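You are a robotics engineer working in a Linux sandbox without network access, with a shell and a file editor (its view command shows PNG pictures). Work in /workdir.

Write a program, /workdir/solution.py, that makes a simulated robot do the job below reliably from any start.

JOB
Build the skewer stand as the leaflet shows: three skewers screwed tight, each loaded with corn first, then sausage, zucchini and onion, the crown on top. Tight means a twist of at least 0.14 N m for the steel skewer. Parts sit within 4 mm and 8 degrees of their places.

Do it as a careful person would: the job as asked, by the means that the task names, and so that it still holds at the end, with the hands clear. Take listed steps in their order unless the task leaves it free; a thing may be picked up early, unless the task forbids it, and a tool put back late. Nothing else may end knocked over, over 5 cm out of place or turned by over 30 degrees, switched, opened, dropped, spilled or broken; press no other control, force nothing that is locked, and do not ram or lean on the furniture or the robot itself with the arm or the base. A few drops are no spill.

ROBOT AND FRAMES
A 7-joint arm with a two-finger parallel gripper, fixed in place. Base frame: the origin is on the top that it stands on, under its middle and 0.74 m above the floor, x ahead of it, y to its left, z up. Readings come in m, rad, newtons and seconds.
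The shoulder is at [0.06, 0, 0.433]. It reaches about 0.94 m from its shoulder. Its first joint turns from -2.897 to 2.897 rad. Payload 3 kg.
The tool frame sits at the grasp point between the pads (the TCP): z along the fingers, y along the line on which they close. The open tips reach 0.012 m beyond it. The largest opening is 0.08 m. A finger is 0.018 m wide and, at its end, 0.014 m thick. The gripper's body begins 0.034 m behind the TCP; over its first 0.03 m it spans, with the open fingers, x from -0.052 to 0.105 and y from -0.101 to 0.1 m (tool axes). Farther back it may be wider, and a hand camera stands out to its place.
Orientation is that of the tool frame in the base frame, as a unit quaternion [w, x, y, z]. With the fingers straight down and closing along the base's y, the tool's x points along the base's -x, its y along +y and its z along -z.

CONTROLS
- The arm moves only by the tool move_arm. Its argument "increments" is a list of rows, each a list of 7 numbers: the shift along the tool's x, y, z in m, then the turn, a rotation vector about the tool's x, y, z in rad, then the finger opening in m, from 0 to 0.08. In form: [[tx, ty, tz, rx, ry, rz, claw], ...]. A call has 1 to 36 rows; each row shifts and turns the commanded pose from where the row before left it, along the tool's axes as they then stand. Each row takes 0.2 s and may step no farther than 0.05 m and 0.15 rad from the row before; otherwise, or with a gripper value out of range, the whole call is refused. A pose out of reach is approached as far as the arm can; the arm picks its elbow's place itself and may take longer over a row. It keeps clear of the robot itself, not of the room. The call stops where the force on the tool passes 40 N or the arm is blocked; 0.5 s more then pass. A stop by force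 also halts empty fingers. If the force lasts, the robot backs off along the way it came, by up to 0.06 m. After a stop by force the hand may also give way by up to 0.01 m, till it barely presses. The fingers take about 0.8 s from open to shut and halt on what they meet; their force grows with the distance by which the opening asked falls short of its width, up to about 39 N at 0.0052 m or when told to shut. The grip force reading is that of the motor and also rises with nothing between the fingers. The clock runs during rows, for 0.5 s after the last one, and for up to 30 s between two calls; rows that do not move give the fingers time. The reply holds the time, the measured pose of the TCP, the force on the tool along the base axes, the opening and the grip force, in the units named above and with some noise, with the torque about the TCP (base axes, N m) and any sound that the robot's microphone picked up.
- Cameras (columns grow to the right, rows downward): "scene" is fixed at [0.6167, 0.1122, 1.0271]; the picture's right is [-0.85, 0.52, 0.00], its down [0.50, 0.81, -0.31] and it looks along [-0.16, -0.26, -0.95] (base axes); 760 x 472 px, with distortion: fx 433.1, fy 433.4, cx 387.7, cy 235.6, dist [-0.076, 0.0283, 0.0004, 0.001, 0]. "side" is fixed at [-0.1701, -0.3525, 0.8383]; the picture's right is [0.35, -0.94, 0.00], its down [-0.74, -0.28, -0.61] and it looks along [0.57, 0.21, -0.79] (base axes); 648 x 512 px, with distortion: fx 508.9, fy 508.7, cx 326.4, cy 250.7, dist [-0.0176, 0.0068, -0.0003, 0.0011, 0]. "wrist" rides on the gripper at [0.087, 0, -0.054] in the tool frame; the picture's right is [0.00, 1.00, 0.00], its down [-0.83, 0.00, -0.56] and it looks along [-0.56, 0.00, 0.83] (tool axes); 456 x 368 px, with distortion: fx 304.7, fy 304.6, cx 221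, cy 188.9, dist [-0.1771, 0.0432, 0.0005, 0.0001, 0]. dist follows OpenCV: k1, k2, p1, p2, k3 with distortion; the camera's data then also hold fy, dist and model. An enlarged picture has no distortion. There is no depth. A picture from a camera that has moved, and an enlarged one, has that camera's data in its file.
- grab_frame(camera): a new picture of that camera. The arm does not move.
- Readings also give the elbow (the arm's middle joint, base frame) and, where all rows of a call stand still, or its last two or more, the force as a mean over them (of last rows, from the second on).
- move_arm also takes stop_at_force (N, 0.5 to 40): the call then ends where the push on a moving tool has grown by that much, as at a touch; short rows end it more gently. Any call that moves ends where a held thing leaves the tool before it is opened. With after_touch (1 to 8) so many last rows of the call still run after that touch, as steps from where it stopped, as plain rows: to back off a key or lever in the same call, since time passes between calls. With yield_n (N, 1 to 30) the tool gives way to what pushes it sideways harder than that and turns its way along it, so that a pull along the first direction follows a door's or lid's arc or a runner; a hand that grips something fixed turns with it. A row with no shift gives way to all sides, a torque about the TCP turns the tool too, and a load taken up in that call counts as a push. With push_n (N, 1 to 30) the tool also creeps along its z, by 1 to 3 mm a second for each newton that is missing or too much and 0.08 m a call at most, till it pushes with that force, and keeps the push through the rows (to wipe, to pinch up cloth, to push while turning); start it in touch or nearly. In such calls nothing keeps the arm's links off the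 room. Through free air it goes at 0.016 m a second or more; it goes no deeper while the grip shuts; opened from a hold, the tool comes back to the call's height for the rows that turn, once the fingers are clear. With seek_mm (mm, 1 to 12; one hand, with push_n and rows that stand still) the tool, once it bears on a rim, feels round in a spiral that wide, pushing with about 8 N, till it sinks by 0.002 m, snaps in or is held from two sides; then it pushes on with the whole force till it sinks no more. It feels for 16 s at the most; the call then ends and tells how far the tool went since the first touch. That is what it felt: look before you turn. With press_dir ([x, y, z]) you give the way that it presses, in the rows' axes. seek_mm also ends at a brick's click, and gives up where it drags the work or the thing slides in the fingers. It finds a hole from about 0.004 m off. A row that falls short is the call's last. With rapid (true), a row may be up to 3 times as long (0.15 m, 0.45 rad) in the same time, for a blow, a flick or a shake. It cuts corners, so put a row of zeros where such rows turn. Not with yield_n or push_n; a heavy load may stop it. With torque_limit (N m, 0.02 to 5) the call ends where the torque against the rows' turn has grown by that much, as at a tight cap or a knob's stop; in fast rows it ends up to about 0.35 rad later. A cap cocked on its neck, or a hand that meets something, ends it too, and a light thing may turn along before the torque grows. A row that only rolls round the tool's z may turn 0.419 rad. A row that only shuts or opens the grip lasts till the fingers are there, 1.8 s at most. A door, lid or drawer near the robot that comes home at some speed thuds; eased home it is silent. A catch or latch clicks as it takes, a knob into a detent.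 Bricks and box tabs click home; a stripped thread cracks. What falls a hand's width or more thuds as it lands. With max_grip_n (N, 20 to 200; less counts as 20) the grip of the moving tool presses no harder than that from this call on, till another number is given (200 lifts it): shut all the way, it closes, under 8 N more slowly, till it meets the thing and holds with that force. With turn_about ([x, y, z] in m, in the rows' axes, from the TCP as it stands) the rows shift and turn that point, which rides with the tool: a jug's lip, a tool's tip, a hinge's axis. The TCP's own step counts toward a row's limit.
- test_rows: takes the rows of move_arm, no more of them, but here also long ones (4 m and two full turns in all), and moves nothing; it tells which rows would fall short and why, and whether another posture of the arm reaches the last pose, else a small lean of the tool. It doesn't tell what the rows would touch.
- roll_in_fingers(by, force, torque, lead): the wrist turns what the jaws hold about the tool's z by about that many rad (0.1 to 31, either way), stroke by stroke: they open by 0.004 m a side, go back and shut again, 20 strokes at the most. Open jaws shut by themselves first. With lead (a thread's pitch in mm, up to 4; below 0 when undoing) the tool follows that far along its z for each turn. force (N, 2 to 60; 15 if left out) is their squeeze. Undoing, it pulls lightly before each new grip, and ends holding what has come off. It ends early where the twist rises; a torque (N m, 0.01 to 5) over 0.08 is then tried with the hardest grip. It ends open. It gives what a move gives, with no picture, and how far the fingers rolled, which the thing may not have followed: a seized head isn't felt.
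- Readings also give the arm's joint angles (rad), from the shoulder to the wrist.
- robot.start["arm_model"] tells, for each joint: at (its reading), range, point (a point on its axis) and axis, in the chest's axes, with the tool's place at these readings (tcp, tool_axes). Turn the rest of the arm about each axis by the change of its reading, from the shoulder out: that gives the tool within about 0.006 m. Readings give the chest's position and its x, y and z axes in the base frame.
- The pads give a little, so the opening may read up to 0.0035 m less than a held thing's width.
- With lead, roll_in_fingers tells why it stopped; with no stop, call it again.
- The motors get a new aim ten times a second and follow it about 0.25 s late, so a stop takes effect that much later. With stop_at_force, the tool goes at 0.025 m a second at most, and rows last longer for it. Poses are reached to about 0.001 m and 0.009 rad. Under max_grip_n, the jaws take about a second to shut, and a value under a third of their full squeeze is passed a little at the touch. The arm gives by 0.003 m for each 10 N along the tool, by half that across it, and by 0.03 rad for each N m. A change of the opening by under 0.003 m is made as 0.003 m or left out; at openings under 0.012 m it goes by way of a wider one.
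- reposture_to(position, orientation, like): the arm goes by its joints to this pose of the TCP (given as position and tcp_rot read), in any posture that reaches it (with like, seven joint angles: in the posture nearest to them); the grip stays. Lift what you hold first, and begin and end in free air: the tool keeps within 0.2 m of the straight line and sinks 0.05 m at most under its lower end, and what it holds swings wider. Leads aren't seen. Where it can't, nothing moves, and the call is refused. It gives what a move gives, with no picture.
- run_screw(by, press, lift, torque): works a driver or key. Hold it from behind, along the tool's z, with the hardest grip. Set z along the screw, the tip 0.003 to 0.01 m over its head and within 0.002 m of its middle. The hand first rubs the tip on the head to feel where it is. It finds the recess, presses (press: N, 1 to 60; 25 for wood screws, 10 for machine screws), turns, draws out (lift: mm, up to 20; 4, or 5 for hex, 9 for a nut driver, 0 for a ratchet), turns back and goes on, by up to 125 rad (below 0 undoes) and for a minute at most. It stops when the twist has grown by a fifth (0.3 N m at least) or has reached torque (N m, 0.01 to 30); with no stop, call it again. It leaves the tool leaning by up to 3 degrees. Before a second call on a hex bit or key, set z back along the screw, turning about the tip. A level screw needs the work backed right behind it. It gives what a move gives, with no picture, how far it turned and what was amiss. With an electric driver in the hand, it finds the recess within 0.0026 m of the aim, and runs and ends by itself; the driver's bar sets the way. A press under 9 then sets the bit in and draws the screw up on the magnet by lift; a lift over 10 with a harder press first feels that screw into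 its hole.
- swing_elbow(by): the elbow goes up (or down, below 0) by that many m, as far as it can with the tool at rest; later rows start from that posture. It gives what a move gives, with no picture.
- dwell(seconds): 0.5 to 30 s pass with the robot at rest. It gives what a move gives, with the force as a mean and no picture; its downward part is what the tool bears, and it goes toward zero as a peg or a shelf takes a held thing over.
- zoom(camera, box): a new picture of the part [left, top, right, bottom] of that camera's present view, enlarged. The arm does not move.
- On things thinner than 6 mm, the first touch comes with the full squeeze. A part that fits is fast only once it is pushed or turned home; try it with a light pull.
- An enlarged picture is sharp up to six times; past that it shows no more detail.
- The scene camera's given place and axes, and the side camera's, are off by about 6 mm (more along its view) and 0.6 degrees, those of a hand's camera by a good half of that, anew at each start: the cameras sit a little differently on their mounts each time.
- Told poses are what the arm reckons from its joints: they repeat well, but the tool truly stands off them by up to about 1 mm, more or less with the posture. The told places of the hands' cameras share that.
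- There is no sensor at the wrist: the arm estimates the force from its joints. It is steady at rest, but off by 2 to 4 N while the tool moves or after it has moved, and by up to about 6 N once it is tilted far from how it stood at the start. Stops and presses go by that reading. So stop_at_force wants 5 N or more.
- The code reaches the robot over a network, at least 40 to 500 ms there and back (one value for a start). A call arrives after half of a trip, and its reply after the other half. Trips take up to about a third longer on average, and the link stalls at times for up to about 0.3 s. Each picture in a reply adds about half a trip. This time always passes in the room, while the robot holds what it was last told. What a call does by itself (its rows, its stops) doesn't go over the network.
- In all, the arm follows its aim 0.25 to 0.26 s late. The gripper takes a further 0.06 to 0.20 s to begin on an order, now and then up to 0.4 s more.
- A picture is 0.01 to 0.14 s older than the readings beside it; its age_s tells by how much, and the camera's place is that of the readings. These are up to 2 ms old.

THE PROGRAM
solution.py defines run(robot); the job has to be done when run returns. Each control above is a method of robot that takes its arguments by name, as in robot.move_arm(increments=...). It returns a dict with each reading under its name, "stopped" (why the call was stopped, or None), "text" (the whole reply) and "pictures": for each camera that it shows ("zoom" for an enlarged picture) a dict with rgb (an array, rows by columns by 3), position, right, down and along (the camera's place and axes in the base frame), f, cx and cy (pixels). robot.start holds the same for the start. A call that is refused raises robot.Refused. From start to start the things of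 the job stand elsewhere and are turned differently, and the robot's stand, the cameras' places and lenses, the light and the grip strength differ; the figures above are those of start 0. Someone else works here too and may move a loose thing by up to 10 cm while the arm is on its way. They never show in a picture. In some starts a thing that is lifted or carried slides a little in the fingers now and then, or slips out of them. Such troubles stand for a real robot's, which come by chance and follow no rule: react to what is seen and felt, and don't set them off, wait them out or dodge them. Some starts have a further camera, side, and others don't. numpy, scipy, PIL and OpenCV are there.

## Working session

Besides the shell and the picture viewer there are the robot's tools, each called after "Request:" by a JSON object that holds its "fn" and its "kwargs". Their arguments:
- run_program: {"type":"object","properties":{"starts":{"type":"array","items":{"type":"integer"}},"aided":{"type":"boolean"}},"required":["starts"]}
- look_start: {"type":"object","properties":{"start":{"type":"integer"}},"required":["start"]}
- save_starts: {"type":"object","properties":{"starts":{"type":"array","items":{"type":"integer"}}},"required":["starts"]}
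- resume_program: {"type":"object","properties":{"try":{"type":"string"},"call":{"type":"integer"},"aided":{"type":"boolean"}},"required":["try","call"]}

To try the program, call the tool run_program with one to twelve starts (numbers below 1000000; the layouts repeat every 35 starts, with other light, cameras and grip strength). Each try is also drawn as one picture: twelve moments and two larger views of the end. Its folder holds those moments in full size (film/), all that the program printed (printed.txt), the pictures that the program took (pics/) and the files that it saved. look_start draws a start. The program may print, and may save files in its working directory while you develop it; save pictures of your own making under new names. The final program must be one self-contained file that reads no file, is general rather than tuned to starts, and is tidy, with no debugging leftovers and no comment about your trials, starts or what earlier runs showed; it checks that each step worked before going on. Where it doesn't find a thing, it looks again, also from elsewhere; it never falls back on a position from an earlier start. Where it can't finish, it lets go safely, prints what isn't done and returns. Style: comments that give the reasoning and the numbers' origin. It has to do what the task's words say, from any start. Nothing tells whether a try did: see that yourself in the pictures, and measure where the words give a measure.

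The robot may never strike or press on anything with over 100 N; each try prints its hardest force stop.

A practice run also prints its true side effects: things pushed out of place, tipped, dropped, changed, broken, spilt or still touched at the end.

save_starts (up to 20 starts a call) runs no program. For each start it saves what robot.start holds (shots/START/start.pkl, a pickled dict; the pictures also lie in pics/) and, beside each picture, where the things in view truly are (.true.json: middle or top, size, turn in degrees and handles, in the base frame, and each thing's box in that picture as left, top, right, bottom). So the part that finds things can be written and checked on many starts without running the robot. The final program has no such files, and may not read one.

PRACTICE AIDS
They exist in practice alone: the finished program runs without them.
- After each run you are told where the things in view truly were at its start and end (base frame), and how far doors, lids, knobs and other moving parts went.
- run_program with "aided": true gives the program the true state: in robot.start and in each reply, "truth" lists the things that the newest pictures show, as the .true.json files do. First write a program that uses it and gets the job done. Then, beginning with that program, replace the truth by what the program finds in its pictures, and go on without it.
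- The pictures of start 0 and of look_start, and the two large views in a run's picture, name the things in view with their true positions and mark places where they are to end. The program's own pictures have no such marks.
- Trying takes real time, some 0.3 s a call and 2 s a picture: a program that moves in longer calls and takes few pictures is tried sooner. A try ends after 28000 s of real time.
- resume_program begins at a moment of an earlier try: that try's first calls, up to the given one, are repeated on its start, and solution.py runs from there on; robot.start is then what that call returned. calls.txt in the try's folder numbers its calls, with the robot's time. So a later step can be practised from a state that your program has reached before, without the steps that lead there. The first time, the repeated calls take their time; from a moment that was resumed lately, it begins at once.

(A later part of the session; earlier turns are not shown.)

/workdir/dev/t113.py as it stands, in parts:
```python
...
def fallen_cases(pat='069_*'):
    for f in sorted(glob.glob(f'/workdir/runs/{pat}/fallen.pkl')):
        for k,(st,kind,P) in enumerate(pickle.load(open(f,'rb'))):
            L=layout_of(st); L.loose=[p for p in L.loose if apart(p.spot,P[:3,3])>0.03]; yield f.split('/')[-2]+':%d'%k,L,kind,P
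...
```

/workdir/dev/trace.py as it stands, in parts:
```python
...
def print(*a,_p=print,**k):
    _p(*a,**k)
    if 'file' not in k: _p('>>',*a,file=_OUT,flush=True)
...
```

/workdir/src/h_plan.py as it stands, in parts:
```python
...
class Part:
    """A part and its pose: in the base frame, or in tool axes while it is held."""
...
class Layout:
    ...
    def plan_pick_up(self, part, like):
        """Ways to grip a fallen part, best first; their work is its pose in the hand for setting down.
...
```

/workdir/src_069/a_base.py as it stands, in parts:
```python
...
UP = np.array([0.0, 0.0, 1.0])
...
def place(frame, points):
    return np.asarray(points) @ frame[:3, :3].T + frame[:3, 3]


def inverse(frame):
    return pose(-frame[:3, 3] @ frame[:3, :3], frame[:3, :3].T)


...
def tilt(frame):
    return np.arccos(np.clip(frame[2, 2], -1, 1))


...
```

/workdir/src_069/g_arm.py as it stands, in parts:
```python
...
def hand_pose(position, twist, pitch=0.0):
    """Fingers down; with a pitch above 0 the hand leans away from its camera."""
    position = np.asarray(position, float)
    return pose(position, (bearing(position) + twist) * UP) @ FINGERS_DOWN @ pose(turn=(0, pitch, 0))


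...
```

```bash
cd /workdir && cat src/f_world.py src/e_spot.py src/e_tshapes.py
```

```text
# ---------------------------------------------------------------------------- clearance

SHOULDER = np.array([0.06, 0.0, 0.433])  # from the robot's description
# Twist is the hand's heading less that of the arm; at 0 the camera is on the robot's side.
# The last joint allows -119 to 209 degrees, of which 14 at each end are kept in reserve.
TWIST_MIDDLE, TWIST_PLAY = np.radians(45), np.radians(150)
PLATE = np.array([[-0.19, -0.13, 0.06], [0.157, 0.217, 0.102]])  # the robot's foot plate
THIRDS = np.array([pose(turn=k * TURN / 3 * UP) for k in range(3)])
AMPLE = 0.03  # any wider gap is as good as this one


class Box:
    """A block in some frame's axes, with its edges rounded by a radius."""

    def __init__(self, low, high, frame=np.eye(4), rounding=0.0):
        self.pose, self.rounding = frame @ pose(np.add(low, high) / 2), rounding
        self.half = (np.subtract(high, low) / 2 - rounding).clip(0)
        self.corners = place(self.pose, np.unique(self.half * list(product((-1, 1), repeat=3)), axis=0))

    def distance_within(self, points):
        """Distance of points given in the block's own axes; below 0 inside."""
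        beyond = abs(points) - self.half
        return np.linalg.norm(beyond.clip(0), axis=-1) + beyond.max(-1).clip(max=0) - self.rounding

    def distance(self, points):
        return self.distance_within(place(inverse(self.pose), points))

    def rim(self, step):
        """Points round the edge of the top."""
        corners = self.corners[[1, 5, 7, 3, 1]]
        return np.vstack([line(start, end, step) for start, end in zip(corners, corners[1:])])


def hand_boxes(opening):
    """The hand and wrist in tool axes."""
    boxes = [
        Box((-0.022, -0.102, -0.10), (0.022, 0.102, -0.034), rounding=0.008),  # body
        Box((-0.053, -0.015, -0.083), (-0.02, 0.015, -0.045), rounding=0.003),  # cable socket
        Box((0.02, -0.005, -0.098), (0.085, 0.005, -0.071)),  # camera stalk
        Box((-0.013,) * 3, (0.013,) * 3, pose((0.094, 0, -0.068), (0, -0.597, 0))),  # camera
        Box((-0.044, -0.044, -0.156), (0.044, 0.044, -0.104), rounding=0.026),  # last link
        Box((-0.03, -0.094, -0.145), (0.03, 0, -0.10), rounding=0.02),  # its grip
        Box((-0.007, 0.03, -0.128), (0.007, 0.098, -0.09), rounding=0.007),  # the cable
        Box((-0.046, -0.046, -0.30), (0.046, 0.046, -0.11), rounding=0.046),  # its motor
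    ]
    for side in (pose(), pose(turn=np.pi * UP)):
        boxes.append(Box((-0.009, opening / 2, -0.012), (0.009, opening / 2 + 0.014, 0.012), side))
        boxes.append(Box((-0.011, opening / 2, -0.037), (0.011, opening / 2 + 0.027, -0.012), side))
    return boxes


def drums(kind):
    """A part as upright cylinders: the middle of each one's underside, its radius and its height."""
    if kind in FOODS:
        return [(np.zeros(3), *FOODS[kind][:2])]
    if kind == "skewer":
        return [(np.zeros(3), FOOT_RADIUS, FOOT_HEIGHT), (np.zeros(3), ROD_RADIUS, SKEWER_LENGTH)]
    if kind == "pan":
        return ([(np.zeros(3), PAN_RADIUS, PAN_HEIGHT)]
                + [((HANDLE_END - 0.01, side * (HANDLE_SIDE - 0.01), 0), 0.011, PAN_HEIGHT) for side in (-1, 1)]
                + [(stud, ROD_RADIUS, STUD_TOP) for stud in -circle(STUD_CIRCLE, 0, 3)])
    return ([(np.zeros(3), KNOB_RADIUS, KNOB_TOP)]
            + [(ring, RING_RADIUS, RING_HEIGHT) for ring in circle(STUD_CIRCLE, 0, 3)]
            + [(arm, 0.007, 2 * RING_HEIGHT) for arm in circle(STUD_CIRCLE / 2, 0, 3)])


def part_boxes(kind, frame):
    return [Box((-radius, -radius, 0), (radius, radius, height), frame @ pose(middle), min(radius, height) / 2.5)
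            for middle, radius, height in drums(kind)]


@cache
def part_points(kind):
    """Points on a part's surface, 0.012 apart at most, so that no finger fits between."""
    return np.vstack([circle(radius, z, 3 + int(radius / 0.002), middle)
                      for middle, radius, height in drums(kind) for z in line([0], [height], 0.012)[:, 0]])


def hide_part(view, kind, frame):
    for middle, radius, height in drums(kind):
        view.hide(place(frame, np.vstack([circle(radius + 0.002, z, 12, middle) for z in (-0.001, height + 0.002)])))


class Posture:
    """The arm's posture for each of some tool poses, with the elbow up or swung to the left.

    The lengths are those of the arm's model: 0.327 from shoulder to elbow, 0.393 on to the
    wrist, 0.088 across to the last joint and 0.207 along that to the TCP. The forearm's own
    axis runs 0.212 rad steeper than the line from elbow to wrist.
    """
    UPPER, FORE, STRETCHED = 0.3266, 0.3928, 0.7194

    def __init__(self, tools, swing=0.0):
        axis = tools[:, :3, 2]
        behind = tools[:, :3, 3] - 0.207 * axis
        hinge = left = unit(np.cross(UP, behind - SHOULDER))
        for _ in range(4):
            aside = unit(np.cross(hinge, axis))
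            wrist = behind + 0.088 * aside
            span = np.linalg.norm(wrist - SHOULDER, axis=1, keepdims=True)
            out, left = (wrist - SHOULDER) / span, unit(np.cross(UP, wrist - SHOULDER))
            above = np.cos(swing) * np.cross(out, left) + np.sin(swing) * left
            left = np.cross(above, out)
            bend = np.arccos(((span ** 2 + self.FORE ** 2 - self.UPPER ** 2) / (2 * span * self.FORE)).clip(-1, 1))
            forearm = np.cos(bend + 0.212) * out - np.sin(bend + 0.212) * above
            # Where forearm and tool are nearly in line, the elbow gives way instead of the hinge.
            across = np.cross(forearm, axis)
            hinge = unit(across * np.sign(dot(across, left)) + 0.25 * left)
        elbow = wrist - self.FORE * (np.cos(bend) * out - np.sin(bend) * above)
        self.wrist, self.span = wrist, span[:, 0]
        self.wrist_bend = np.arctan2(dot(np.cross(forearm, axis), hinge), dot(forearm, axis))[:, 0]
        self.twist = np.arctan2(-dot(tools[:, :3, 0], hinge), dot(tools[:, :3, 0], aside))[:, 0]
        balls = [(wrist - back * forearm + side * hinge, 0.05)  # the forearm bulges to the left
                 for back in (0, 0.08, 0.16) for side in (0, 0.04, 0.08)]
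        # Rather than bend the wrist backward, the arm may roll its forearm round the tool's axis.
        for roll in np.outer((-1.9, -1.3, -0.65, 0.65, 1.3, 1.9), ramp(self.wrist_bend, 0.15, -0.2)):
            bulge = behind + Rotation.from_rotvec(roll[:, None] * axis).apply(wrist + 0.08 * hinge - behind)
            balls.append((bulge, 0.05))
        balls += [(wrist - back * forearm, 0.065) for back in (0.24, 0.32)]
        balls += [(elbow + side * left, 0.07) for side in (-0.05, 0.05)]
        self.balls = np.stack([centre for centre, _ in balls], 1)
        self.radii = np.array([radius for _, radius in balls])

    def possible(self):
        """Whether the joints allow each pose: their ranges in the model, less a margin."""
        return ((self.span > 0.222) & (self.span < self.STRETCHED - 0.003) & (self.wrist_bend > -0.45)
                & (abs(wrap(self.twist - TWIST_MIDDLE)) < TWIST_PLAY))


class Room:
    """What stands fast: blocks, and points on the thin things that could poke the hand's flat sides."""

    def __init__(self, corner, leaflet, board):
        self.corner, self.frames = corner, (leaflet, board)
        slope = pose((LEAFLET_FOOT, 0, 0), (0, -LEAFLET_LEAN, 0))
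        length = LEAFLET_TOP / np.cos(LEAFLET_LEAN)
        self.card = Box((-0.006, LEAFLET_FROM, 0), (0, LEAFLET_TO, length), leaflet @ slope)
        self.prop = Box((-0.13, LEAFLET_FROM + OVERHANG, 0), (0, LEAFLET_TO - OVERHANG, length), leaflet @ slope)
        self.board, self.plate = Box(*BOARD, board), Box(*PLATE)
        self.fixtures = [
            Box((-1, -1, -1), (2, 0, 2), corner),  # side wall
            Box((-1, -1, -1), (-0.005, 2, 2), corner),  # back wall
            Box((-1, 0.3, 0.23), (0.03, 2, 2), corner),  # its window frame
            self.card, self.prop,
            Box((-0.13, WORK_WIDTH, 0), (0, 2, length), corner @ slope),  # the other leaflet
            Box((0, WORK_WIDTH, 0), (0.52, 2, 0.13), corner),  # the jars
        ]
        self.robot = [self.plate, Box((-0.085, -0.085, -0.43), (0.085, 0.085, 0.1), pose(SHOULDER), 0.085)]
        inward = line([0], [OVERHANG], 0.01)[:, 0]
        ends = product([-0.002], [*LEAFLET_FROM + inward, *LEAFLET_TO - inward], line([0], [length], 0.01)[:, 0])
        self.points = np.vstack([place(leaflet @ slope, list(ends))]
                                + [self.plate.rim(0.012) - drop * UP for drop in (0, 0.04)])

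    def distance(self, points, blocks=None):
        return np.min([block.distance(points) for block in blocks or self.fixtures + self.robot], 0)

    def headroom(self, points):
        """How far points are above the table or the cutting board."""
        return np.minimum(points[..., 2], self.board.distance(points))

    def past_board(self, points):
        """How far points lie beyond the board's edge, seen from above; below 0 on the board."""
        return (abs(place(inverse(self.board.pose), points)) - self.board.half)[..., :2].max(-1)

    def flat(self, frame):
        """A part's pose, laid flat on the board or, at least half a foot's radius from it, on the table."""
        height = BOARD_HEIGHT * (self.past_board(frame[:3, 3]) < FOOT_RADIUS / 2)
        return pose((*frame[:2, 3], height), heading(frame[:3, 0]) * UP)

    def rests(self, kind, frame):
        """How a part seen about here may lie, the likeliest first: flat, or propped on the board's edge."""
        spot, found = frame[:3, 3] * [1, 1, 0], [self.flat(frame)]
        local, half, beyond = place(inverse(self.board.pose), spot) * [1, 1, 0], self.board.half, self.past_board(spot)
        if kind in FOODS and FOOT_RADIUS / 2 < beyond < FOODS[kind].radius + 0.015:
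            radius, height = FOODS[kind][:2]
            outward = self.board.pose[:3, :3] @ unit((local - local.clip(0.01 - half, half - 0.01)) * [1, 1, 0])
            # Propped up, its top face lies about 0.007 farther out than its underside.
            lean = np.arctan(BOARD_HEIGHT / (radius + np.clip(beyond - 0.007, 0, radius)))
            propped = pose(spot + np.sin(lean) * (radius * UP - height * outward), lean * np.cross(UP, outward))
            found.insert(0 if beyond < radius + 0.003 else 1, propped)
        return found

    def in_line(self, eye, point):
        """Whether neither the leaflet nor the plate lies between an eye and a point."""
        return self.distance(line(eye, point, 0.005), [self.card, self.prop, self.plate]).min() > 0

    def on_table(self, point, margin=0.0):
        x, y, _ = place(inverse(self.corner), point)
        return margin < x < TABLE_DEPTH - margin and margin < y < WORK_WIDTH - margin

    def shows(self, eye, point, margin=0.01):
        """Whether something that an eye seems to see at a point can be a thing on the table."""
        return self.on_table(point, margin) and self.in_line(eye, point)

    def shows_steel(self, points):
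        """Steel does not stand out against the cutting board, whose corners look like it."""
        return self.past_board(points) > 0.005

    def above_table(self, tools, boxes):
        """For each tool pose, whether the boxes stay clear of the table and of the board with its rim."""
        gap = least_over_corners(self.headroom, tools, boxes).clip(max=0.002)
        return narrowed(gap, self.board.rim(0.004), tools, boxes) > 0.0015

    def clearance(self, tools, boxes, points):
        """For each tool pose, the least gap from arm and boxes to the room or these points."""
        gap = least_over_corners(self.distance, tools, boxes).clip(max=AMPLE)
        points = np.vstack([points, self.points])
        tall = cKDTree(points[points[:, 2] > PLATE[1, 2] + 0.001])
        for swing in (-0.15, 0.3):  # on the way down the elbow drifts, mostly to the left
            arm = Posture(tools, swing)
            to_arm = np.minimum(self.distance(arm.balls, self.fixtures), tall.query(arm.balls)[0]) - arm.radii
            gap = np.minimum(gap, to_arm.min(1))
        return narrowed(gap, points, tools, boxes)


def least_over_corners(distance, tools, boxes):
    """For each tool pose, the least of a distance over the rounded corners of these boxes."""
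    corners = np.vstack([box.corners for box in boxes])
    rounding = np.concatenate([np.full(len(box.corners), box.rounding) for box in boxes])
    return (distance(corners @ tools[:, :3, :3].transpose(0, 2, 1) + tools[:, None, :3, 3]) - rounding).min(1)


def narrowed(gap, points, tools, boxes):
    """Each tool pose's gap, or the distance from its boxes to these points if that is less."""
    gap, tree = gap.copy(), cKDTree(points)
    for box in boxes:
        # Only points that could narrow the gap count, and none where the hand is deep in something.
        frames = tools @ box.pose
        reach = (np.linalg.norm(box.half) + box.rounding + gap.clip(0)) * (gap > -0.01)
        near = tree.query_ball_point(frames[:, :3, 3], reach, return_sorted=False)
        owner = np.repeat(np.arange(len(tools)), [len(some) for some in near])
        offset = points[np.fromiter(chain(*near), int)] - frames[owner, :3, 3]
        np.minimum.at(gap, owner, box.distance_within(np.einsum("ni,nij->nj", offset, frames[owner, :3, :3])))
    return gap


# ---------------------------------------------------------------------------- the parts

# Every part's own axes start at the middle of its underside, with z up.
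PAN_RADIUS, PAN_HEIGHT = 0.0848, 0.0193
HANDLE_END, HANDLE_SIDE = 0.1074, 0.022
HANDLE_UNDERSIDE, HANDLE_TOP = 0.015, 0.018
STUD_CIRCLE, STUD_TOP = 0.042, 0.025
FOOT_RADIUS, FOOT_HEIGHT = 0.0135, 0.018
ROD_RADIUS, SKEWER_LENGTH = 0.003, 0.156
HOLE_RADIUS = 0.004
RING_RADIUS, RING_HEIGHT = 0.0105, 0.004  # the crown's three rings
KNOB_RADIUS, KNOB_TOP = 0.011, 0.034

Colour = namedtuple("Colour", "warm pink")  # the ranges seen from near and far, in light and shade
Food = namedtuple("Food", "radius height face cut skin")  # face is the radius of the cut face
FOODS = {  # in the leaflet's order
    "corn": Food(0.023, 0.028, 0.0212, Colour((0.45, 1.5), (-1.5, -0.55)), Colour((0.5, 1.3), (-1.2, -0.55))),
    "sausage": Food(0.016, 0.026, 0.016, Colour((-0.1, 0.1), (0.3, 0.4)), Colour((0.3, 1.2), (0.2, 0.45))),
    "zucchini": Food(0.0215, 0.022, 0.0211, Colour((-0.38, -0.25), (-0.19, -0.11)), Colour((-0.4, 0.3), (-1.5, -0.6))),
    "onion": Food(0.023, 0.024, 0.0217, Colour((-0.6, -0.45), (0.22, 0.3)), Colour((-0.5, 0.05), (0.7, 1.9))),
}
Sighting = namedtuple("Sighting", "score pose")
CELL = 0.0015


def top_of(kind):
    """Height of the face by which a part is known."""
    return FOODS[kind].height if kind in FOODS else {"skewer": FOOT_HEIGHT, "crown": KNOB_TOP}[kind]


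def ring_mean(layer, inner, outer, cell=CELL):
    """For each cell of a plan, the layer's mean over a ring round it."""
    distance = apart(plan_grid((0, 0), np.ceil(outer / cell) * cell, cell, 0), (0, 0))
    kernel = ramp(distance, outer + cell / 2, outer - cell / 2)
    kernel *= ramp(distance, inner - cell / 2, inner + cell / 2) if inner else 1
    return cv2.filter2D(layer.astype(np.float32), -1, kernel / kernel.sum(), borderType=cv2.BORDER_CONSTANT)


def summits(score, points, least, spacing, cell=CELL):
    """The places where a score peaks above least, best first."""
    size = 2 * int(spacing / cell) + 1
    score = score.astype(np.float32)
    tops = (score >= cv2.dilate(score, np.ones((size, size)))) & (score > least)
    return sorted(zip(score[tops], points[tops]), key=lambda top: -top[0])


def likeness(tones, colour):
    """How well tones fit a colour: 1 within its ranges, and falling off outside."""
    warm, pink = tones.warm - tones.warm.clip(*colour.warm), tones.pink - tones.pink.clip(*colour.pink)
    return tones.seen * np.exp(-0.5 * ((warm / 0.19) ** 2 + (pink / 0.115) ** 2))


def steel(tones):
    """Bare steel mirrors the ceiling: it is far cooler than wood, and not dark."""
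    return tones.seen * ramp(tones.warm, -0.25, -0.45)


def iron(tones, scene):
    """The pan is as cool as steel, but far darker than most of a scene."""
    usual = np.percentile(scene.bright[scene.seen], 75) if scene.seen.any() else 0
    return steel(tones) * ramp(tones.bright, usual - 0.3, usual - 0.6)


def spot_food(view, kind, centre, half):
    """Slices lying flat: a disc of the cut face's colour with a dark hole, which lids lack."""
    food = FOODS[kind]
    inner = 0.014 if kind == "corn" else 0.006  # corn has a pale core
    points = plan_grid(centre, half, CELL, food.height + BOARD_HEIGHT / 2)
    tones = view.tones(points)
    hole = ring_mean(tones.bright, 0.006, 0.009) - ring_mean(tones.bright, 0, 0.003)
    score = ring_mean(likeness(tones, food.cut), inner, food.radius - 0.004) * hole.clip(0, 1)
    found = []
    for _, point in summits(score, points, 0.08, 0.012):
        # Edges and print pass that test on average; a slice passes it on all eight sides.
        rim = view.tones(circle(0.0075, 0, 32, point))
        ring = view.tones(circle((inner + food.radius - 0.004) / 2, 0, 32, point))
        depth = rim.bright.reshape(8, -1).mean(1).min() - view.tones(circle(0.002, 0, 8, point)).bright.mean()
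        sides = np.sort(likeness(ring, food.cut).reshape(8, -1).mean(1))
        value = rim.seen.all() * ramp(depth, 0.03, 0.25) * (sides.mean() + sides[1]) / 2
        found.append(Sighting(value, pose(point - (food.height + BOARD_HEIGHT / 2) * UP)))
    return found


def spot_askew(view, kind, room):
    """Middles of what may be a part that has fallen: a patch of a slice's skin, or a foot of steel."""
    cell, radius = 0.003, FOODS[kind].radius if kind in FOODS else FOOT_RADIUS
    points = plan_grid(*view.footprint(), cell, radius)
    tones = view.tones(points)
    layer = likeness(tones, FOODS[kind].skin) if kind in FOODS else steel(tones) * (1 - iron(tones, tones))
    score = ring_mean(layer, 0, radius, cell) - 2 * ring_mean(layer, radius + 0.006, radius + 0.012, cell)
    return [point for _, point in summits(score, points, 0.2, 0.03, cell)
            if room.shows(view.eye, point) and (kind in FOODS or room.shows_steel(point))
            and room.distance(line(point, point + 0.05 * UP, 0.05)).min() > 0.012]


def slice_match(food, view, middles, axes):
    """For trial poses of a slice: how much of it the view would show, and how much of that has its colours."""
    outward = np.tile(circle(1, 0, 18), (4, 1))
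    steps = np.repeat([[-3], [-1], [1], [3]], 18, 0)
    # Four rings on the skin and two on each face; all these points stand for about the same area.
    body = np.vstack([food.radius * outward + steps / 8 * food.height * UP,
                      food.radius * (0.55 + 0.1 * abs(steps)) * outward + np.sign(steps) * food.height / 2 * UP])
    points, normals = body @ axes + middles, np.vstack([outward, np.sign(steps) * UP]) @ axes
    tones = view.tones(points)
    area = tones.seen * dot(unit(view.eye - points), normals)[..., 0].clip(0)
    match = np.where(np.arange(len(body)) < len(outward), likeness(tones, food.skin), likeness(tones, food.cut))
    return area.sum(1), (area * match).sum(1)


def skewer_match(room, view, middles, axes):
    """The same for a toppled skewer: its upper side is cooler or brighter than what lies to its left and right."""
    heights = np.r_[np.repeat([0.004, 0.014], 3), np.linspace(0.026, 0.15, 16)][:, None]
    radii = np.where(heights < FOOT_HEIGHT, FOOT_RADIUS, ROD_RADIUS)
    within = np.r_[[-0.006, 0, 0.006] * 2, np.zeros(16)][:, None]
    points = middles + (heights - FOOT_HEIGHT / 2) * axes[:, 2:]
    across = unit(np.cross(axes[:, 2:], view.eye - middles))
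    left, right = (view.tones(points + side * (radii + 0.0035) * across) for side in (-1, 1))
    inside = view.tones(points + within * across + 0.8 * radii * UP)
    step = np.maximum(np.minimum(left.warm, right.warm) - inside.warm,
                      0.5 * (inside.bright - np.maximum(left.bright, right.bright)))
    seen = left.seen & inside.seen & right.seen & room.shows_steel(points)
    return seen.sum(1), (seen * (points[..., 2] > 0) * ramp(step, 0, 0.3)).sum(1)


def fit_askew(kind, middle, views, room):
    """The pose of a slice or a skewer that may lie any way, from random trials ever closer round the best."""
    match = partial(slice_match, FOODS[kind]) if kind in FOODS else partial(skewer_match, room)
    best, random = np.tile([*middle, 0, 0], (20, 1)), np.random.default_rng(0)
    for shift, turn in ((0.004, 1.1), (0.005, 0.4), (0.004, 0.15), (0.003, 0.07), (0.0015, 0.04), (0.0007, 0.02)):
        trials = np.vstack([best, *(best + random.normal(size=(200, *best.shape)) * (shift, shift, shift, turn, turn))])
        axes = Rotation.from_rotvec(np.pad(trials[:, 3:], ((0, 0), (0, 1)))).as_matrix().transpose(0, 2, 1)
        shown, right = np.sum([match(view, trials[:, None, :3], axes) for view in views], 0)
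        order = np.argsort((0.5 if kind in FOODS else 0.2) * shown - right)
        best, winner = trials[order[:len(best)]], order[0]
    frame = pose(best[0, :3], axes[winner].T)
    if kind in FOODS and tilt(frame) > np.pi / 2:  # its faces are alike
        frame = frame @ FINGERS_DOWN
    return Fit(frame @ pose(-top_of(kind) / 2 * UP), right[winner] / max(shown[winner], 1), shown[winner])


def spot_skewers(view, centre, half):
    """Standing skewers: the foot's top is a small cool disc with warmer things all round."""
    points = plan_grid(centre, half, CELL, FOOT_HEIGHT)
    tones = view.tones(points)
    step = ring_mean(tones.warm, 0.016, 0.021) - ring_mean(tones.warm, 0.005, 0.012)
    score = ring_mean(steel(tones), 0.005, 0.012) * ramp(step, 0.1, 0.7)
    score *= ramp(ring_mean(steel(tones), 0.017, 0.022), 0.5, 0.15)
    score *= ramp(ring_mean(tones.pink, 0.005, 0.012), 0.4, 0.25) * (ring_mean(tones.seen, 0, 0.018) > 0.9)
    return [Sighting(value, pose(point - FOOT_HEIGHT * UP))
            for value, point in summits(score, points, 0.2, 0.015)]


def spot_crown(view, centre, half):
    """A red knob with three steel arms round it. A sausage is less pink, an onion's skin pinker and cooler."""
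    points = plan_grid(centre, half, CELL, 0.03)
    tones = view.tones(points)
    red = tones.seen * ramp(tones.pink, 0.35, 0.52) * ramp(tones.pink - tones.warm, 0.9, 0.68)
    found = []
    for _, point in summits(ring_mean(red, 0, 0.007) - ring_mean(red, 0.016, 0.022), points, 0.3, 0.015):
        angles = np.radians(np.arange(0, 360, 3))
        spokes = level(angles)[:, None] * np.linspace(0.018, 0.036, 8)[:, None] + [*point[:2], 0.004]
        around = view.tones(spokes)
        arms = (steel(around) + 0.4 * ~around.seen).mean(1).reshape(3, -1).mean(0)
        contrast = arms - np.roll(arms, len(arms) // 2)
        contrast = contrast + np.roll(contrast, 1) + np.roll(contrast, -1)
        if contrast.max() / 3 > 0.2:
            found.append(Sighting(contrast.max() / 3, pose([*point[:2], 0], angles[contrast.argmax()] * UP)))
    return found


def spot_pan(view, centre, half):
    """A large dark, colourless disc; x points along its handle."""
    cell = 0.003
    points = plan_grid(centre, half, cell, PAN_HEIGHT)
    tones = view.tones(points)
    score = ring_mean(iron(tones, tones), 0.068, 0.082, cell) - ring_mean(iron(tones, tones), 0.089, 0.103, cell)
    found = []
    for value, point in summits(score, points, 0.45, 0.05, cell):
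        angles = np.radians(np.arange(0, 360, 2))
        tab = np.array(list(product(np.linspace(0.09, 0.104, 4), np.linspace(-0.018, 0.018, 9), [-0.003])))
        handle = iron(view.tones(np.array([place(pose(point, a * UP), tab) for a in angles])), tones).mean(1)
        found.append(Sighting(value * handle.max(), pose(point - PAN_HEIGHT * UP, angles[handle.argmax()] * UP)))
    return found


def spot(view, kind, centre, half, least=0.3):
    """Parts of a kind that the view shows in a square round a place, best first."""
    special = {"pan": spot_pan, "skewer": spot_skewers, "crown": spot_crown}
    found = special[kind](view, centre, half) if kind in special else spot_food(view, kind, centre, half)
    return sorted((one for one in found if one.score >= least), key=lambda one: -one.score)


def pan_shape(eye):
    """The dark pan's outline against the table: its rim and the handle that is flush with it."""
    contrast = np.add(BRIGHTER, 0.5 * np.array(WARMER))

    def beside_handle(low, high):
        return lambda outward, points: facing(eye, low, high)(outward, points) & (outward[:, 0] < 0.95)

    edges = [round_edge(PAN_RADIUS, PAN_HEIGHT, contrast, count=120, keep=beside_handle(-1, 0)),
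             round_edge(PAN_RADIUS, 0.0, contrast, count=120, keep=beside_handle(0.1, 1))]
    for start, end in (((0.087, -HANDLE_SIDE), (HANDLE_END - 0.003, -HANDLE_SIDE)),
                       ((HANDLE_END - 0.003, HANDLE_SIDE), (0.087, HANDLE_SIDE)),
                       ((HANDLE_END, -0.016), (HANDLE_END, 0.016))):
        along = np.subtract(end, start)
        side_in_sight = (eye[:2] - start) @ [along[1], -along[0]] > 0
        height = HANDLE_UNDERSIDE if side_in_sight else HANDLE_TOP
        edges.append(straight_edge((*start, height), (*end, height), contrast, 0.001 if along[0] else 0.004))
    return np.vstack(edges)


def drum(eye, radius, low, high, contrast, waist=None):
    """The outline of an upright cylinder, which may bulge to a waist, and the rim of its top."""
    waist = waist or radius
    spread = np.arccos(min(waist / np.linalg.norm(eye[:2]), 1))
    right, left = (waist * level(heading(eye) + side * spread) for side in (1, -1))
    a, b = (low + share * (high - low) for share in (0.25, 0.75))
    return np.vstack([round_edge(radius, high, contrast, count=36, keep=facing(eye, -1, 0)),
                      round_edge(radius, high, ANY, count=36, keep=facing(eye, 0, 1)),
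                      round_edge(radius, low, contrast, count=36, keep=facing(eye, 0.15, 1)),
                      straight_edge(right + a * UP, right + b * UP, contrast, 0.004),
                      straight_edge(left + b * UP, left + a * UP, contrast, 0.004)])


def slice_shape(food):
    def shape(eye):
        return np.vstack([round_edge(HOLE_RADIUS, food.height, BRIGHTER, count=30),
                          drum(eye, food.face, 0.0, food.height, ANY, food.radius)])
    return shape


def skewer_shape(eye):
    """Only the top of the foot shows well: its side and the rod mirror the table."""
    return round_edge(FOOT_RADIUS, FOOT_HEIGHT, ANY)


def crown_shape(eye):
    edges = [drum(eye, KNOB_RADIUS, 0.012, KNOB_TOP, ANY)]
    for ring in circle(STUD_CIRCLE, 0, 3):
        edges += [round_edge(HOLE_RADIUS, RING_HEIGHT, ANY, ring, 16),
                  round_edge(RING_RADIUS, RING_HEIGHT, ANY, ring, 24, lambda outward, _: outward @ unit(ring) > -0.8)]
    return np.vstack(edges)


SHAPES = {"skewer": skewer_shape, "crown": crown_shape, **{kind: slice_shape(food) for kind, food in FOODS.items()}}
```

```bash
cd /workdir && cp -r src src_071 && cat dev/sub.py && cat dev/t111.py | head -30 && cat > dev/t130.py <<'E'
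from t113 import *
import time
for tag,lay,kind,P in fallen_cases('07[01]*'):
    if kind!='skewer': continue
    like=hand_pose(P[:3,3]+0.3*UP,0); t=time.time(); plans=lay.plan_pick_up(Part('skewer',P),like); t=time.time()-t
    print(tag,P[:3,3].round(3),'tilt %.0f'%np.degrees(tilt(P)),'t %.1f'%t,[('gap %.0f'%(p.gap*1e3),'lean %.2f'%(np.pi-tilt(p.path[0])),'roll %.2f'%p.path[0][2,1],'z %.3f'%p.path[0][2,3],'later %.2f'%(np.pi-tilt(p.work)),'h %.3f'%place(inverse(P),p.path[0][:3,3])[2]) for p in plans[:1]])
E
cd dev && OMP_NUM_THREADS=1 python3 t130.py
```

```text
def sub(p,*pairs):
    p='/workdir/'+p; s=open(p).read()
    for a,b in zip(pairs[::2],pairs[1::2]):
        if isinstance(a,tuple):
            i=s.index(a[0]); j=s.index(a[1],i) if a[1] else len(s); s=s[:i]+b+s[j:]
        else:
            assert a in s,(p,a); s=s.replace(a,b)
    open(p,'w').write(s)
from lib import *
import time,sys
def cases(n,seed=0):
    rng=np.random.default_rng(seed)
    for trial in range(n):
        s=int(rng.integers(35)); lay=true_layout(s); sk=[p for p in lay.loose if p.kind=='skewer']
        sk.sort(key=lambda p:apart(p.spot,lay.pan[:3,3])); k=rng.integers(len(sk)); gone=sk[k]
        for j in range(k+1): lay.loose.remove(sk[j])
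        for j in range(k): lay.stacks[j]=['skewer']
        tree=cKDTree(lay.points())
        for _ in range(1000):
            u=rng.random(); foot=gone.spot*(1-u)+lay.pan[:3,3]*u+rng.normal(size=3)*(0.05,0.05,0); foot[2]=0.0135+BOARD_HEIGHT*(lay.room.past_board(foot)<0); a=rng.random()*TURN
            P=pose(foot,a*UP)@pose(turn=(0,np.radians(94.2),0))@pose(-0.009*UP); pts=place(P,part_points('skewer'))
            if tree.query(pts)[0].min()>0.004 and lay.room.distance(pts).min()>0 and apart(pts,lay.pan[:3,3]).min()>PAN_RADIUS and lay.room.headroom(pts).min()>-0.002 and lay.room.on_table(foot): break
        yield s,lay,P
def anygrip(lay,P,heights,opening,joints=True,pitches=np.arange(-3.1,3.1,0.15),yaws=YAWS):
    best=-1
    for h in heights:
        G=np.concatenate([P@yaws@grip_at(h,p) for p in pitches]); G=G[G[:,2,2]<-0.7]
        for rise in (0.003,0.007,0.01):
            best=max(best,lay.gaps(ways_out(backed(G,UP,rise)),opening,joints=joints).max())
    return round(best*1e3)
if __name__=='__main__':
  tot=[]
  for s,lay,P in cases(50):
    like=hand_pose(P[:3,3]+0.3*UP,0); plans=lay.plan_pick_up(Part('skewer',P),like)
    a=round(max([p.gap for p in plans],default=-1)*1e3)
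    b=anygrip(lay,P,(0.05,0.075,0.1),0.02); c=anygrip(lay,P,(0.009,),0.045); d=anygrip(lay,P,(0.03,0.125),0.02); e=anygrip(lay,P,(0.05,0.075,0.1),0.02,joints=False)
    print(s,P[:2,3].round(2),'direct',a,'rod',b,'foot',c,'ends',d,'nojoints',e); tot.append([a>2,b>2,max(b,c)>2,max(b,c,d)>2,e>2])
  print(np.mean(tot,0))
070_start120:0 [ 0.345 -0.248  0.014] tilt 94 t 2.4 [('gap 3', 'lean 0.31', 'roll 0.06', 'z 0.021', 'later 0.31', 'h 0.049')]
070_start120:1 [ 0.103 -0.382  0.018] tilt 96 t 3.5 [('gap 12', 'lean 0.16', 'roll -0.16', 'z 0.018', 'later 1.65', 'h 0.074')]
070_start120:2 [0.454 0.243 0.023] tilt 99 t 2.8 [('gap 18', 'lean 0.09', 'roll -0.05', 'z 0.018', 'later 0.09', 'h 0.050')]
070_start120:3 [0.376 0.281 0.023] tilt 98 t 4.4 [('gap 19', 'lean 0.36', 'roll 0.05', 'z 0.018', 'later 1.35', 'h 0.050')]
070_start121:0 [0.444 0.04  0.016] tilt 96 t 3.0 [('gap 16', 'lean 0.51', 'roll -0.20', 'z 0.025', 'later 1.20', 'h 0.049')]
070_start122:0 [ 0.441 -0.109  0.016] tilt 95 t 3.3 [('gap 10', 'lean 0.62', 'roll 0.08', 'z 0.023', 'later 1.05', 'h 0.074')]
070_start122:1 [ 0.45  -0.129  0.014] tilt 95 t 2.8 [('gap 13', 'lean 0.61', 'roll 0.10', 'z 0.020', 'later 1.05', 'h 0.099')]
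070_start122:2 [ 0.411 -0.212  0.019] tilt 97 t 3.1 [('gap 13', 'lean 0.64', 'roll 0.01', 'z 0.018', 'later 1.05', 'h 0.074')]
070_start123:0 [ 0.128 -0.417  0.025] tilt 97 t 3.4 [('gap 10', 'lean 0.65', 'roll 0.08', 'z 0.020', 'later 1.05', 'h 0.129')]
070_start123:1 [ 0.064 -0.485  0.018] tilt 96 t 3.8 [('gap 19', 'lean 0.48', 'roll -0.09', 'z 0.021', 'later 1.20', 'h 0.049')]
070_start123:2 [ 0.265 -0.355  0.024] tilt 87 t 7.6 [('gap 13', 'lean 0.48', 'roll -0.08', 'z 0.030', 'later 1.05', 'h 0.075')]
070_start123:3 [ 0.467 -0.098  0.019] tilt 95 t 4.3 [('gap 30', 'lean 0.53', 'roll 0.26', 'z 0.025', 'later 1.20', 'h 0.049')]
070_start123:4 [ 0.585 -0.122  0.026] tilt 100 t 3.4 [('gap 21', 'lean 0.10', 'roll -0.04', 'z 0.020', 'later 0.10', 'h 0.050')]
070_start123:5 [ 0.544 -0.052  0.014] tilt 94 t 3.9 [('gap 21', 'lean 0.30', 'roll 0.06', 'z 0.018', 'later 1.35', 'h 0.049')]
070_start124:0 [0.446 0.014 0.021] tilt 89 t 6.3 [('gap 24', 'lean 0.13', 'roll -0.07', 'z 0.025', 'later 1.65', 'h 0.100')]
070_start124:1 [ 0.424 -0.085  0.017] tilt 96 t 2.8 [('gap 9', 'lean 0.39', 'roll -0.22', 'z 0.026', 'later 1.35', 'h 0.049')]
070_start124:2 [ 0.435 -0.354  0.011] tilt 92 t 2.4 [('gap 16', 'lean 0.23', 'roll -0.21', 'z 0.021', 'later 1.50', 'h 0.130')]
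070_start124:3 [ 0.433 -0.358  0.011] tilt 94 t 2.3 [('gap 11', 'lean 0.15', 'roll -0.07', 'z 0.017', 'later 1.50', 'h 0.129')]
070_start124:4 [ 0.33  -0.057  0.012] tilt 94 t 2.4 [('gap 13', 'lean 0.30', 'roll -0.07', 'z 0.020', 'later 0.30', 'h 0.049')]
070_start124:5 [0.283 0.244 0.018] tilt 95 t 4.6 [('gap 21', 'lean 0.46', 'roll 0.07', 'z 0.019', 'later 1.20', 'h 0.050')]
070_start124:6 [ 0.438 -0.35   0.01 ] tilt 94 t 2.2 [('gap 21', 'lean 0.08', 'roll 0.08', 'z 0.016', 'later 1.65', 'h 0.074')]
070_start124:7 [ 0.435 -0.345  0.013] tilt 93 t 2.5 [('gap 17', 'lean 0.08', 'roll 0.08', 'z 0.016', 'later 1.65', 'h 0.075')]
070_start124:8 [0.45  0.094 0.022] tilt 90 t 5.4 [('gap 9', 'lean 0.52', 'roll -0.03', 'z 0.024', 'later 1.05', 'h 0.100')]
070_start125:0 [ 0.136 -0.333  0.017] tilt 96 t 3.0 [('gap 9', 'lean 0.38', 'roll 0.37', 'z 0.024', 'later 1.65', 'h 0.074')]
070_start125:1 [-0.029 -0.384  0.017] tilt 96 t 3.0 [('gap 28', 'lean 0.35', 'roll 0.11', 'z 0.019', 'later 1.35', 'h 0.049')]
070_start125:2 [ 0.157 -0.385  0.017] tilt 96 t 2.5 [('gap 5', 'lean 0.21', 'roll -0.21', 'z 0.026', 'later 0.21', 'h 0.048')]
070_start125:3 [-0.014 -0.407  0.021] tilt 97 t 3.6 [('gap 28', 'lean 0.06', 'roll 0.04', 'z 0.017', 'later 1.65', 'h 0.074')]
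070_start126:0 [ 0.272 -0.378  0.008] tilt 0 t 8.5 [('gap 30', 'lean 0.30', 'roll 0.00', 'z 0.140', 'later 0.30', 'h 0.132')]
070_start126:1 [ 0.172 -0.433  0.017] tilt 96 t 2.7 [('gap 10', 'lean 0.27', 'roll 0.23', 'z 0.026', 'later 0.27', 'h 0.049')]
070_start126:2 [ 0.467 -0.06   0.018] tilt 96 t 3.1 [('gap 30', 'lean 0.06', 'roll 0.06', 'z 0.018', 'later 1.65', 'h 0.074')]
070_start127:0 [ 0.479 -0.004  0.025] tilt 95 t 4.8 [('gap 30', 'lean 0.76', 'roll -0.03', 'z 0.025', 'later 0.90', 'h 0.129')]
070_start127:1 [0.378 0.344 0.019] tilt 96 t 4.1 [('gap 21', 'lean 0.34', 'roll -0.04', 'z 0.019', 'later 1.35', 'h 0.049')]
071_start128:0 [ 0.217 -0.32   0.023] tilt 90 t 6.0 [('gap 18', 'lean 0.22', 'roll -0.03', 'z 0.026', 'later 1.35', 'h 0.075')]
071_start128:1 [ 0.228 -0.37   0.008] tilt 0 t 8.2 [('gap 30', 'lean 0.30', 'roll 0.00', 'z 0.140', 'later 0.30', 'h 0.132')]
071_start129:0 [ 0.17  -0.288  0.02 ] tilt 98 t 2.5 [('gap 11', 'lean 0.56', 'roll -0.25', 'z 0.024', 'later 1.20', 'h 0.073')]
071_start129:1 [-0.131 -0.354  0.039] tilt 105 t 5.2 [('gap 21', 'lean 0.78', 'roll 0.01', 'z 0.022', 'later 1.05', 'h 0.074')]
071_start129:2 [ 0.041 -0.292  0.015] tilt 96 t 2.6 [('gap 30', 'lean 0.56', 'roll 0.31', 'z 0.025', 'later 1.20', 'h 0.049')]
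071_start129:3 [0.468 0.045 0.007] tilt 92 t 2.1 [('gap 29', 'lean 0.12', 'roll 0.06', 'z 0.016', 'later 1.50', 'h 0.129')]
071_start129:4 [ 0.137 -0.345  0.015] tilt 95 t 2.5 [('gap 27', 'lean 0.32', 'roll 0.07', 'z 0.020', 'later 1.35', 'h 0.074')]
071_start130:0 [0.409 0.319 0.018] tilt 97 t 2.6 [('gap 26', 'lean 0.50', 'roll 0.36', 'z 0.026', 'later 1.35', 'h 0.048')]
071_start130:1 [0.432 0.311 0.018] tilt 97 t 2.0 [('gap 8', 'lean 0.50', 'roll 0.35', 'z 0.026', 'later 1.35', 'h 0.048')]
071_start130:2 [0.442 0.303 0.009] tilt 93 t 1.7 []
071_start131:0 [ 0.243 -0.323  0.014] tilt 95 t 2.2 []
071_start131:1 [ 0.259 -0.413  0.013] tilt 93 t 2.6 [('gap 14', 'lean 0.72', 'roll 0.04', 'z 0.020', 'later 0.90', 'h 0.129')]
071_start131:2 [ 0.11  -0.354  0.017] tilt 96 t 3.4 [('gap 30', 'lean 0.48', 'roll 0.05', 'z 0.019', 'later 1.20', 'h 0.049')]
071_start131:3 [ 0.241 -0.329  0.02 ] tilt 98 t 3.7 [('gap 14', 'lean 0.39', 'roll -0.16', 'z 0.021', 'later 1.35', 'h 0.074')]
071_start131:4 [ 0.286 -0.358  0.016] tilt 97 t 2.6 [('gap 14', 'lean 0.42', 'roll -0.26', 'z 0.025', 'later 1.35', 'h 0.048')]
071_start132:0 [ 0.436 -0.123  0.016] tilt 95 t 3.0 [('gap 14', 'lean 0.44', 'roll -0.04', 'z 0.020', 'later 0.44', 'h 0.049')]
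071_start132:1 [0.348 0.31  0.018] tilt 97 t 3.6 [('gap 30', 'lean 0.46', 'roll -0.31', 'z 0.026', 'later 1.35', 'h 0.048')]
071_start133:0 [ 0.161 -0.366  0.019] tilt 0 t 8.8 [('gap 30', 'lean 0.30', 'roll 0.00', 'z 0.151', 'later 0.30', 'h 0.132')]
071_start133:1 [-0.084 -0.36   0.017] tilt 96 t 2.9 [('gap 29', 'lean 0.45', 'roll -0.40', 'z 0.026', 'later 0.45', 'h 0.049')]
071_start133:2 [-0.078 -0.335  0.015] tilt 95 t 2.5 [('gap 29', 'lean 0.31', 'roll 0.02', 'z 0.018', 'later 0.31', 'h 0.049')]
071_start133:3 [-0.092 -0.283  0.012] tilt 94 t 2.4 [('gap 30', 'lean 0.60', 'roll 0.01', 'z 0.017', 'later 1.05', 'h 0.074')]
071_start134:0 [ 0.215 -0.324  0.008] tilt 0 t 8.1 [('gap 30', 'lean 0.30', 'roll 0.00', 'z 0.140', 'later 0.30', 'h 0.132')]
071_start134:1 [-0.029 -0.418  0.022] tilt 97 t 4.1 [('gap 29', 'lean 0.50', 'roll 0.07', 'z 0.020', 'later 1.20', 'h 0.049')]
071_start135:0 [ 0.237 -0.39   0.025] tilt 92 t 6.6 [('gap 10', 'lean 0.58', 'roll -0.16', 'z 0.035', 'later 1.05', 'h 0.099')]
071_start135:1 [ 0.428 -0.155  0.015] tilt 95 t 3.0 [('gap 30', 'lean 0.77', 'roll -0.00', 'z 0.017', 'later 0.90', 'h 0.129')]
```

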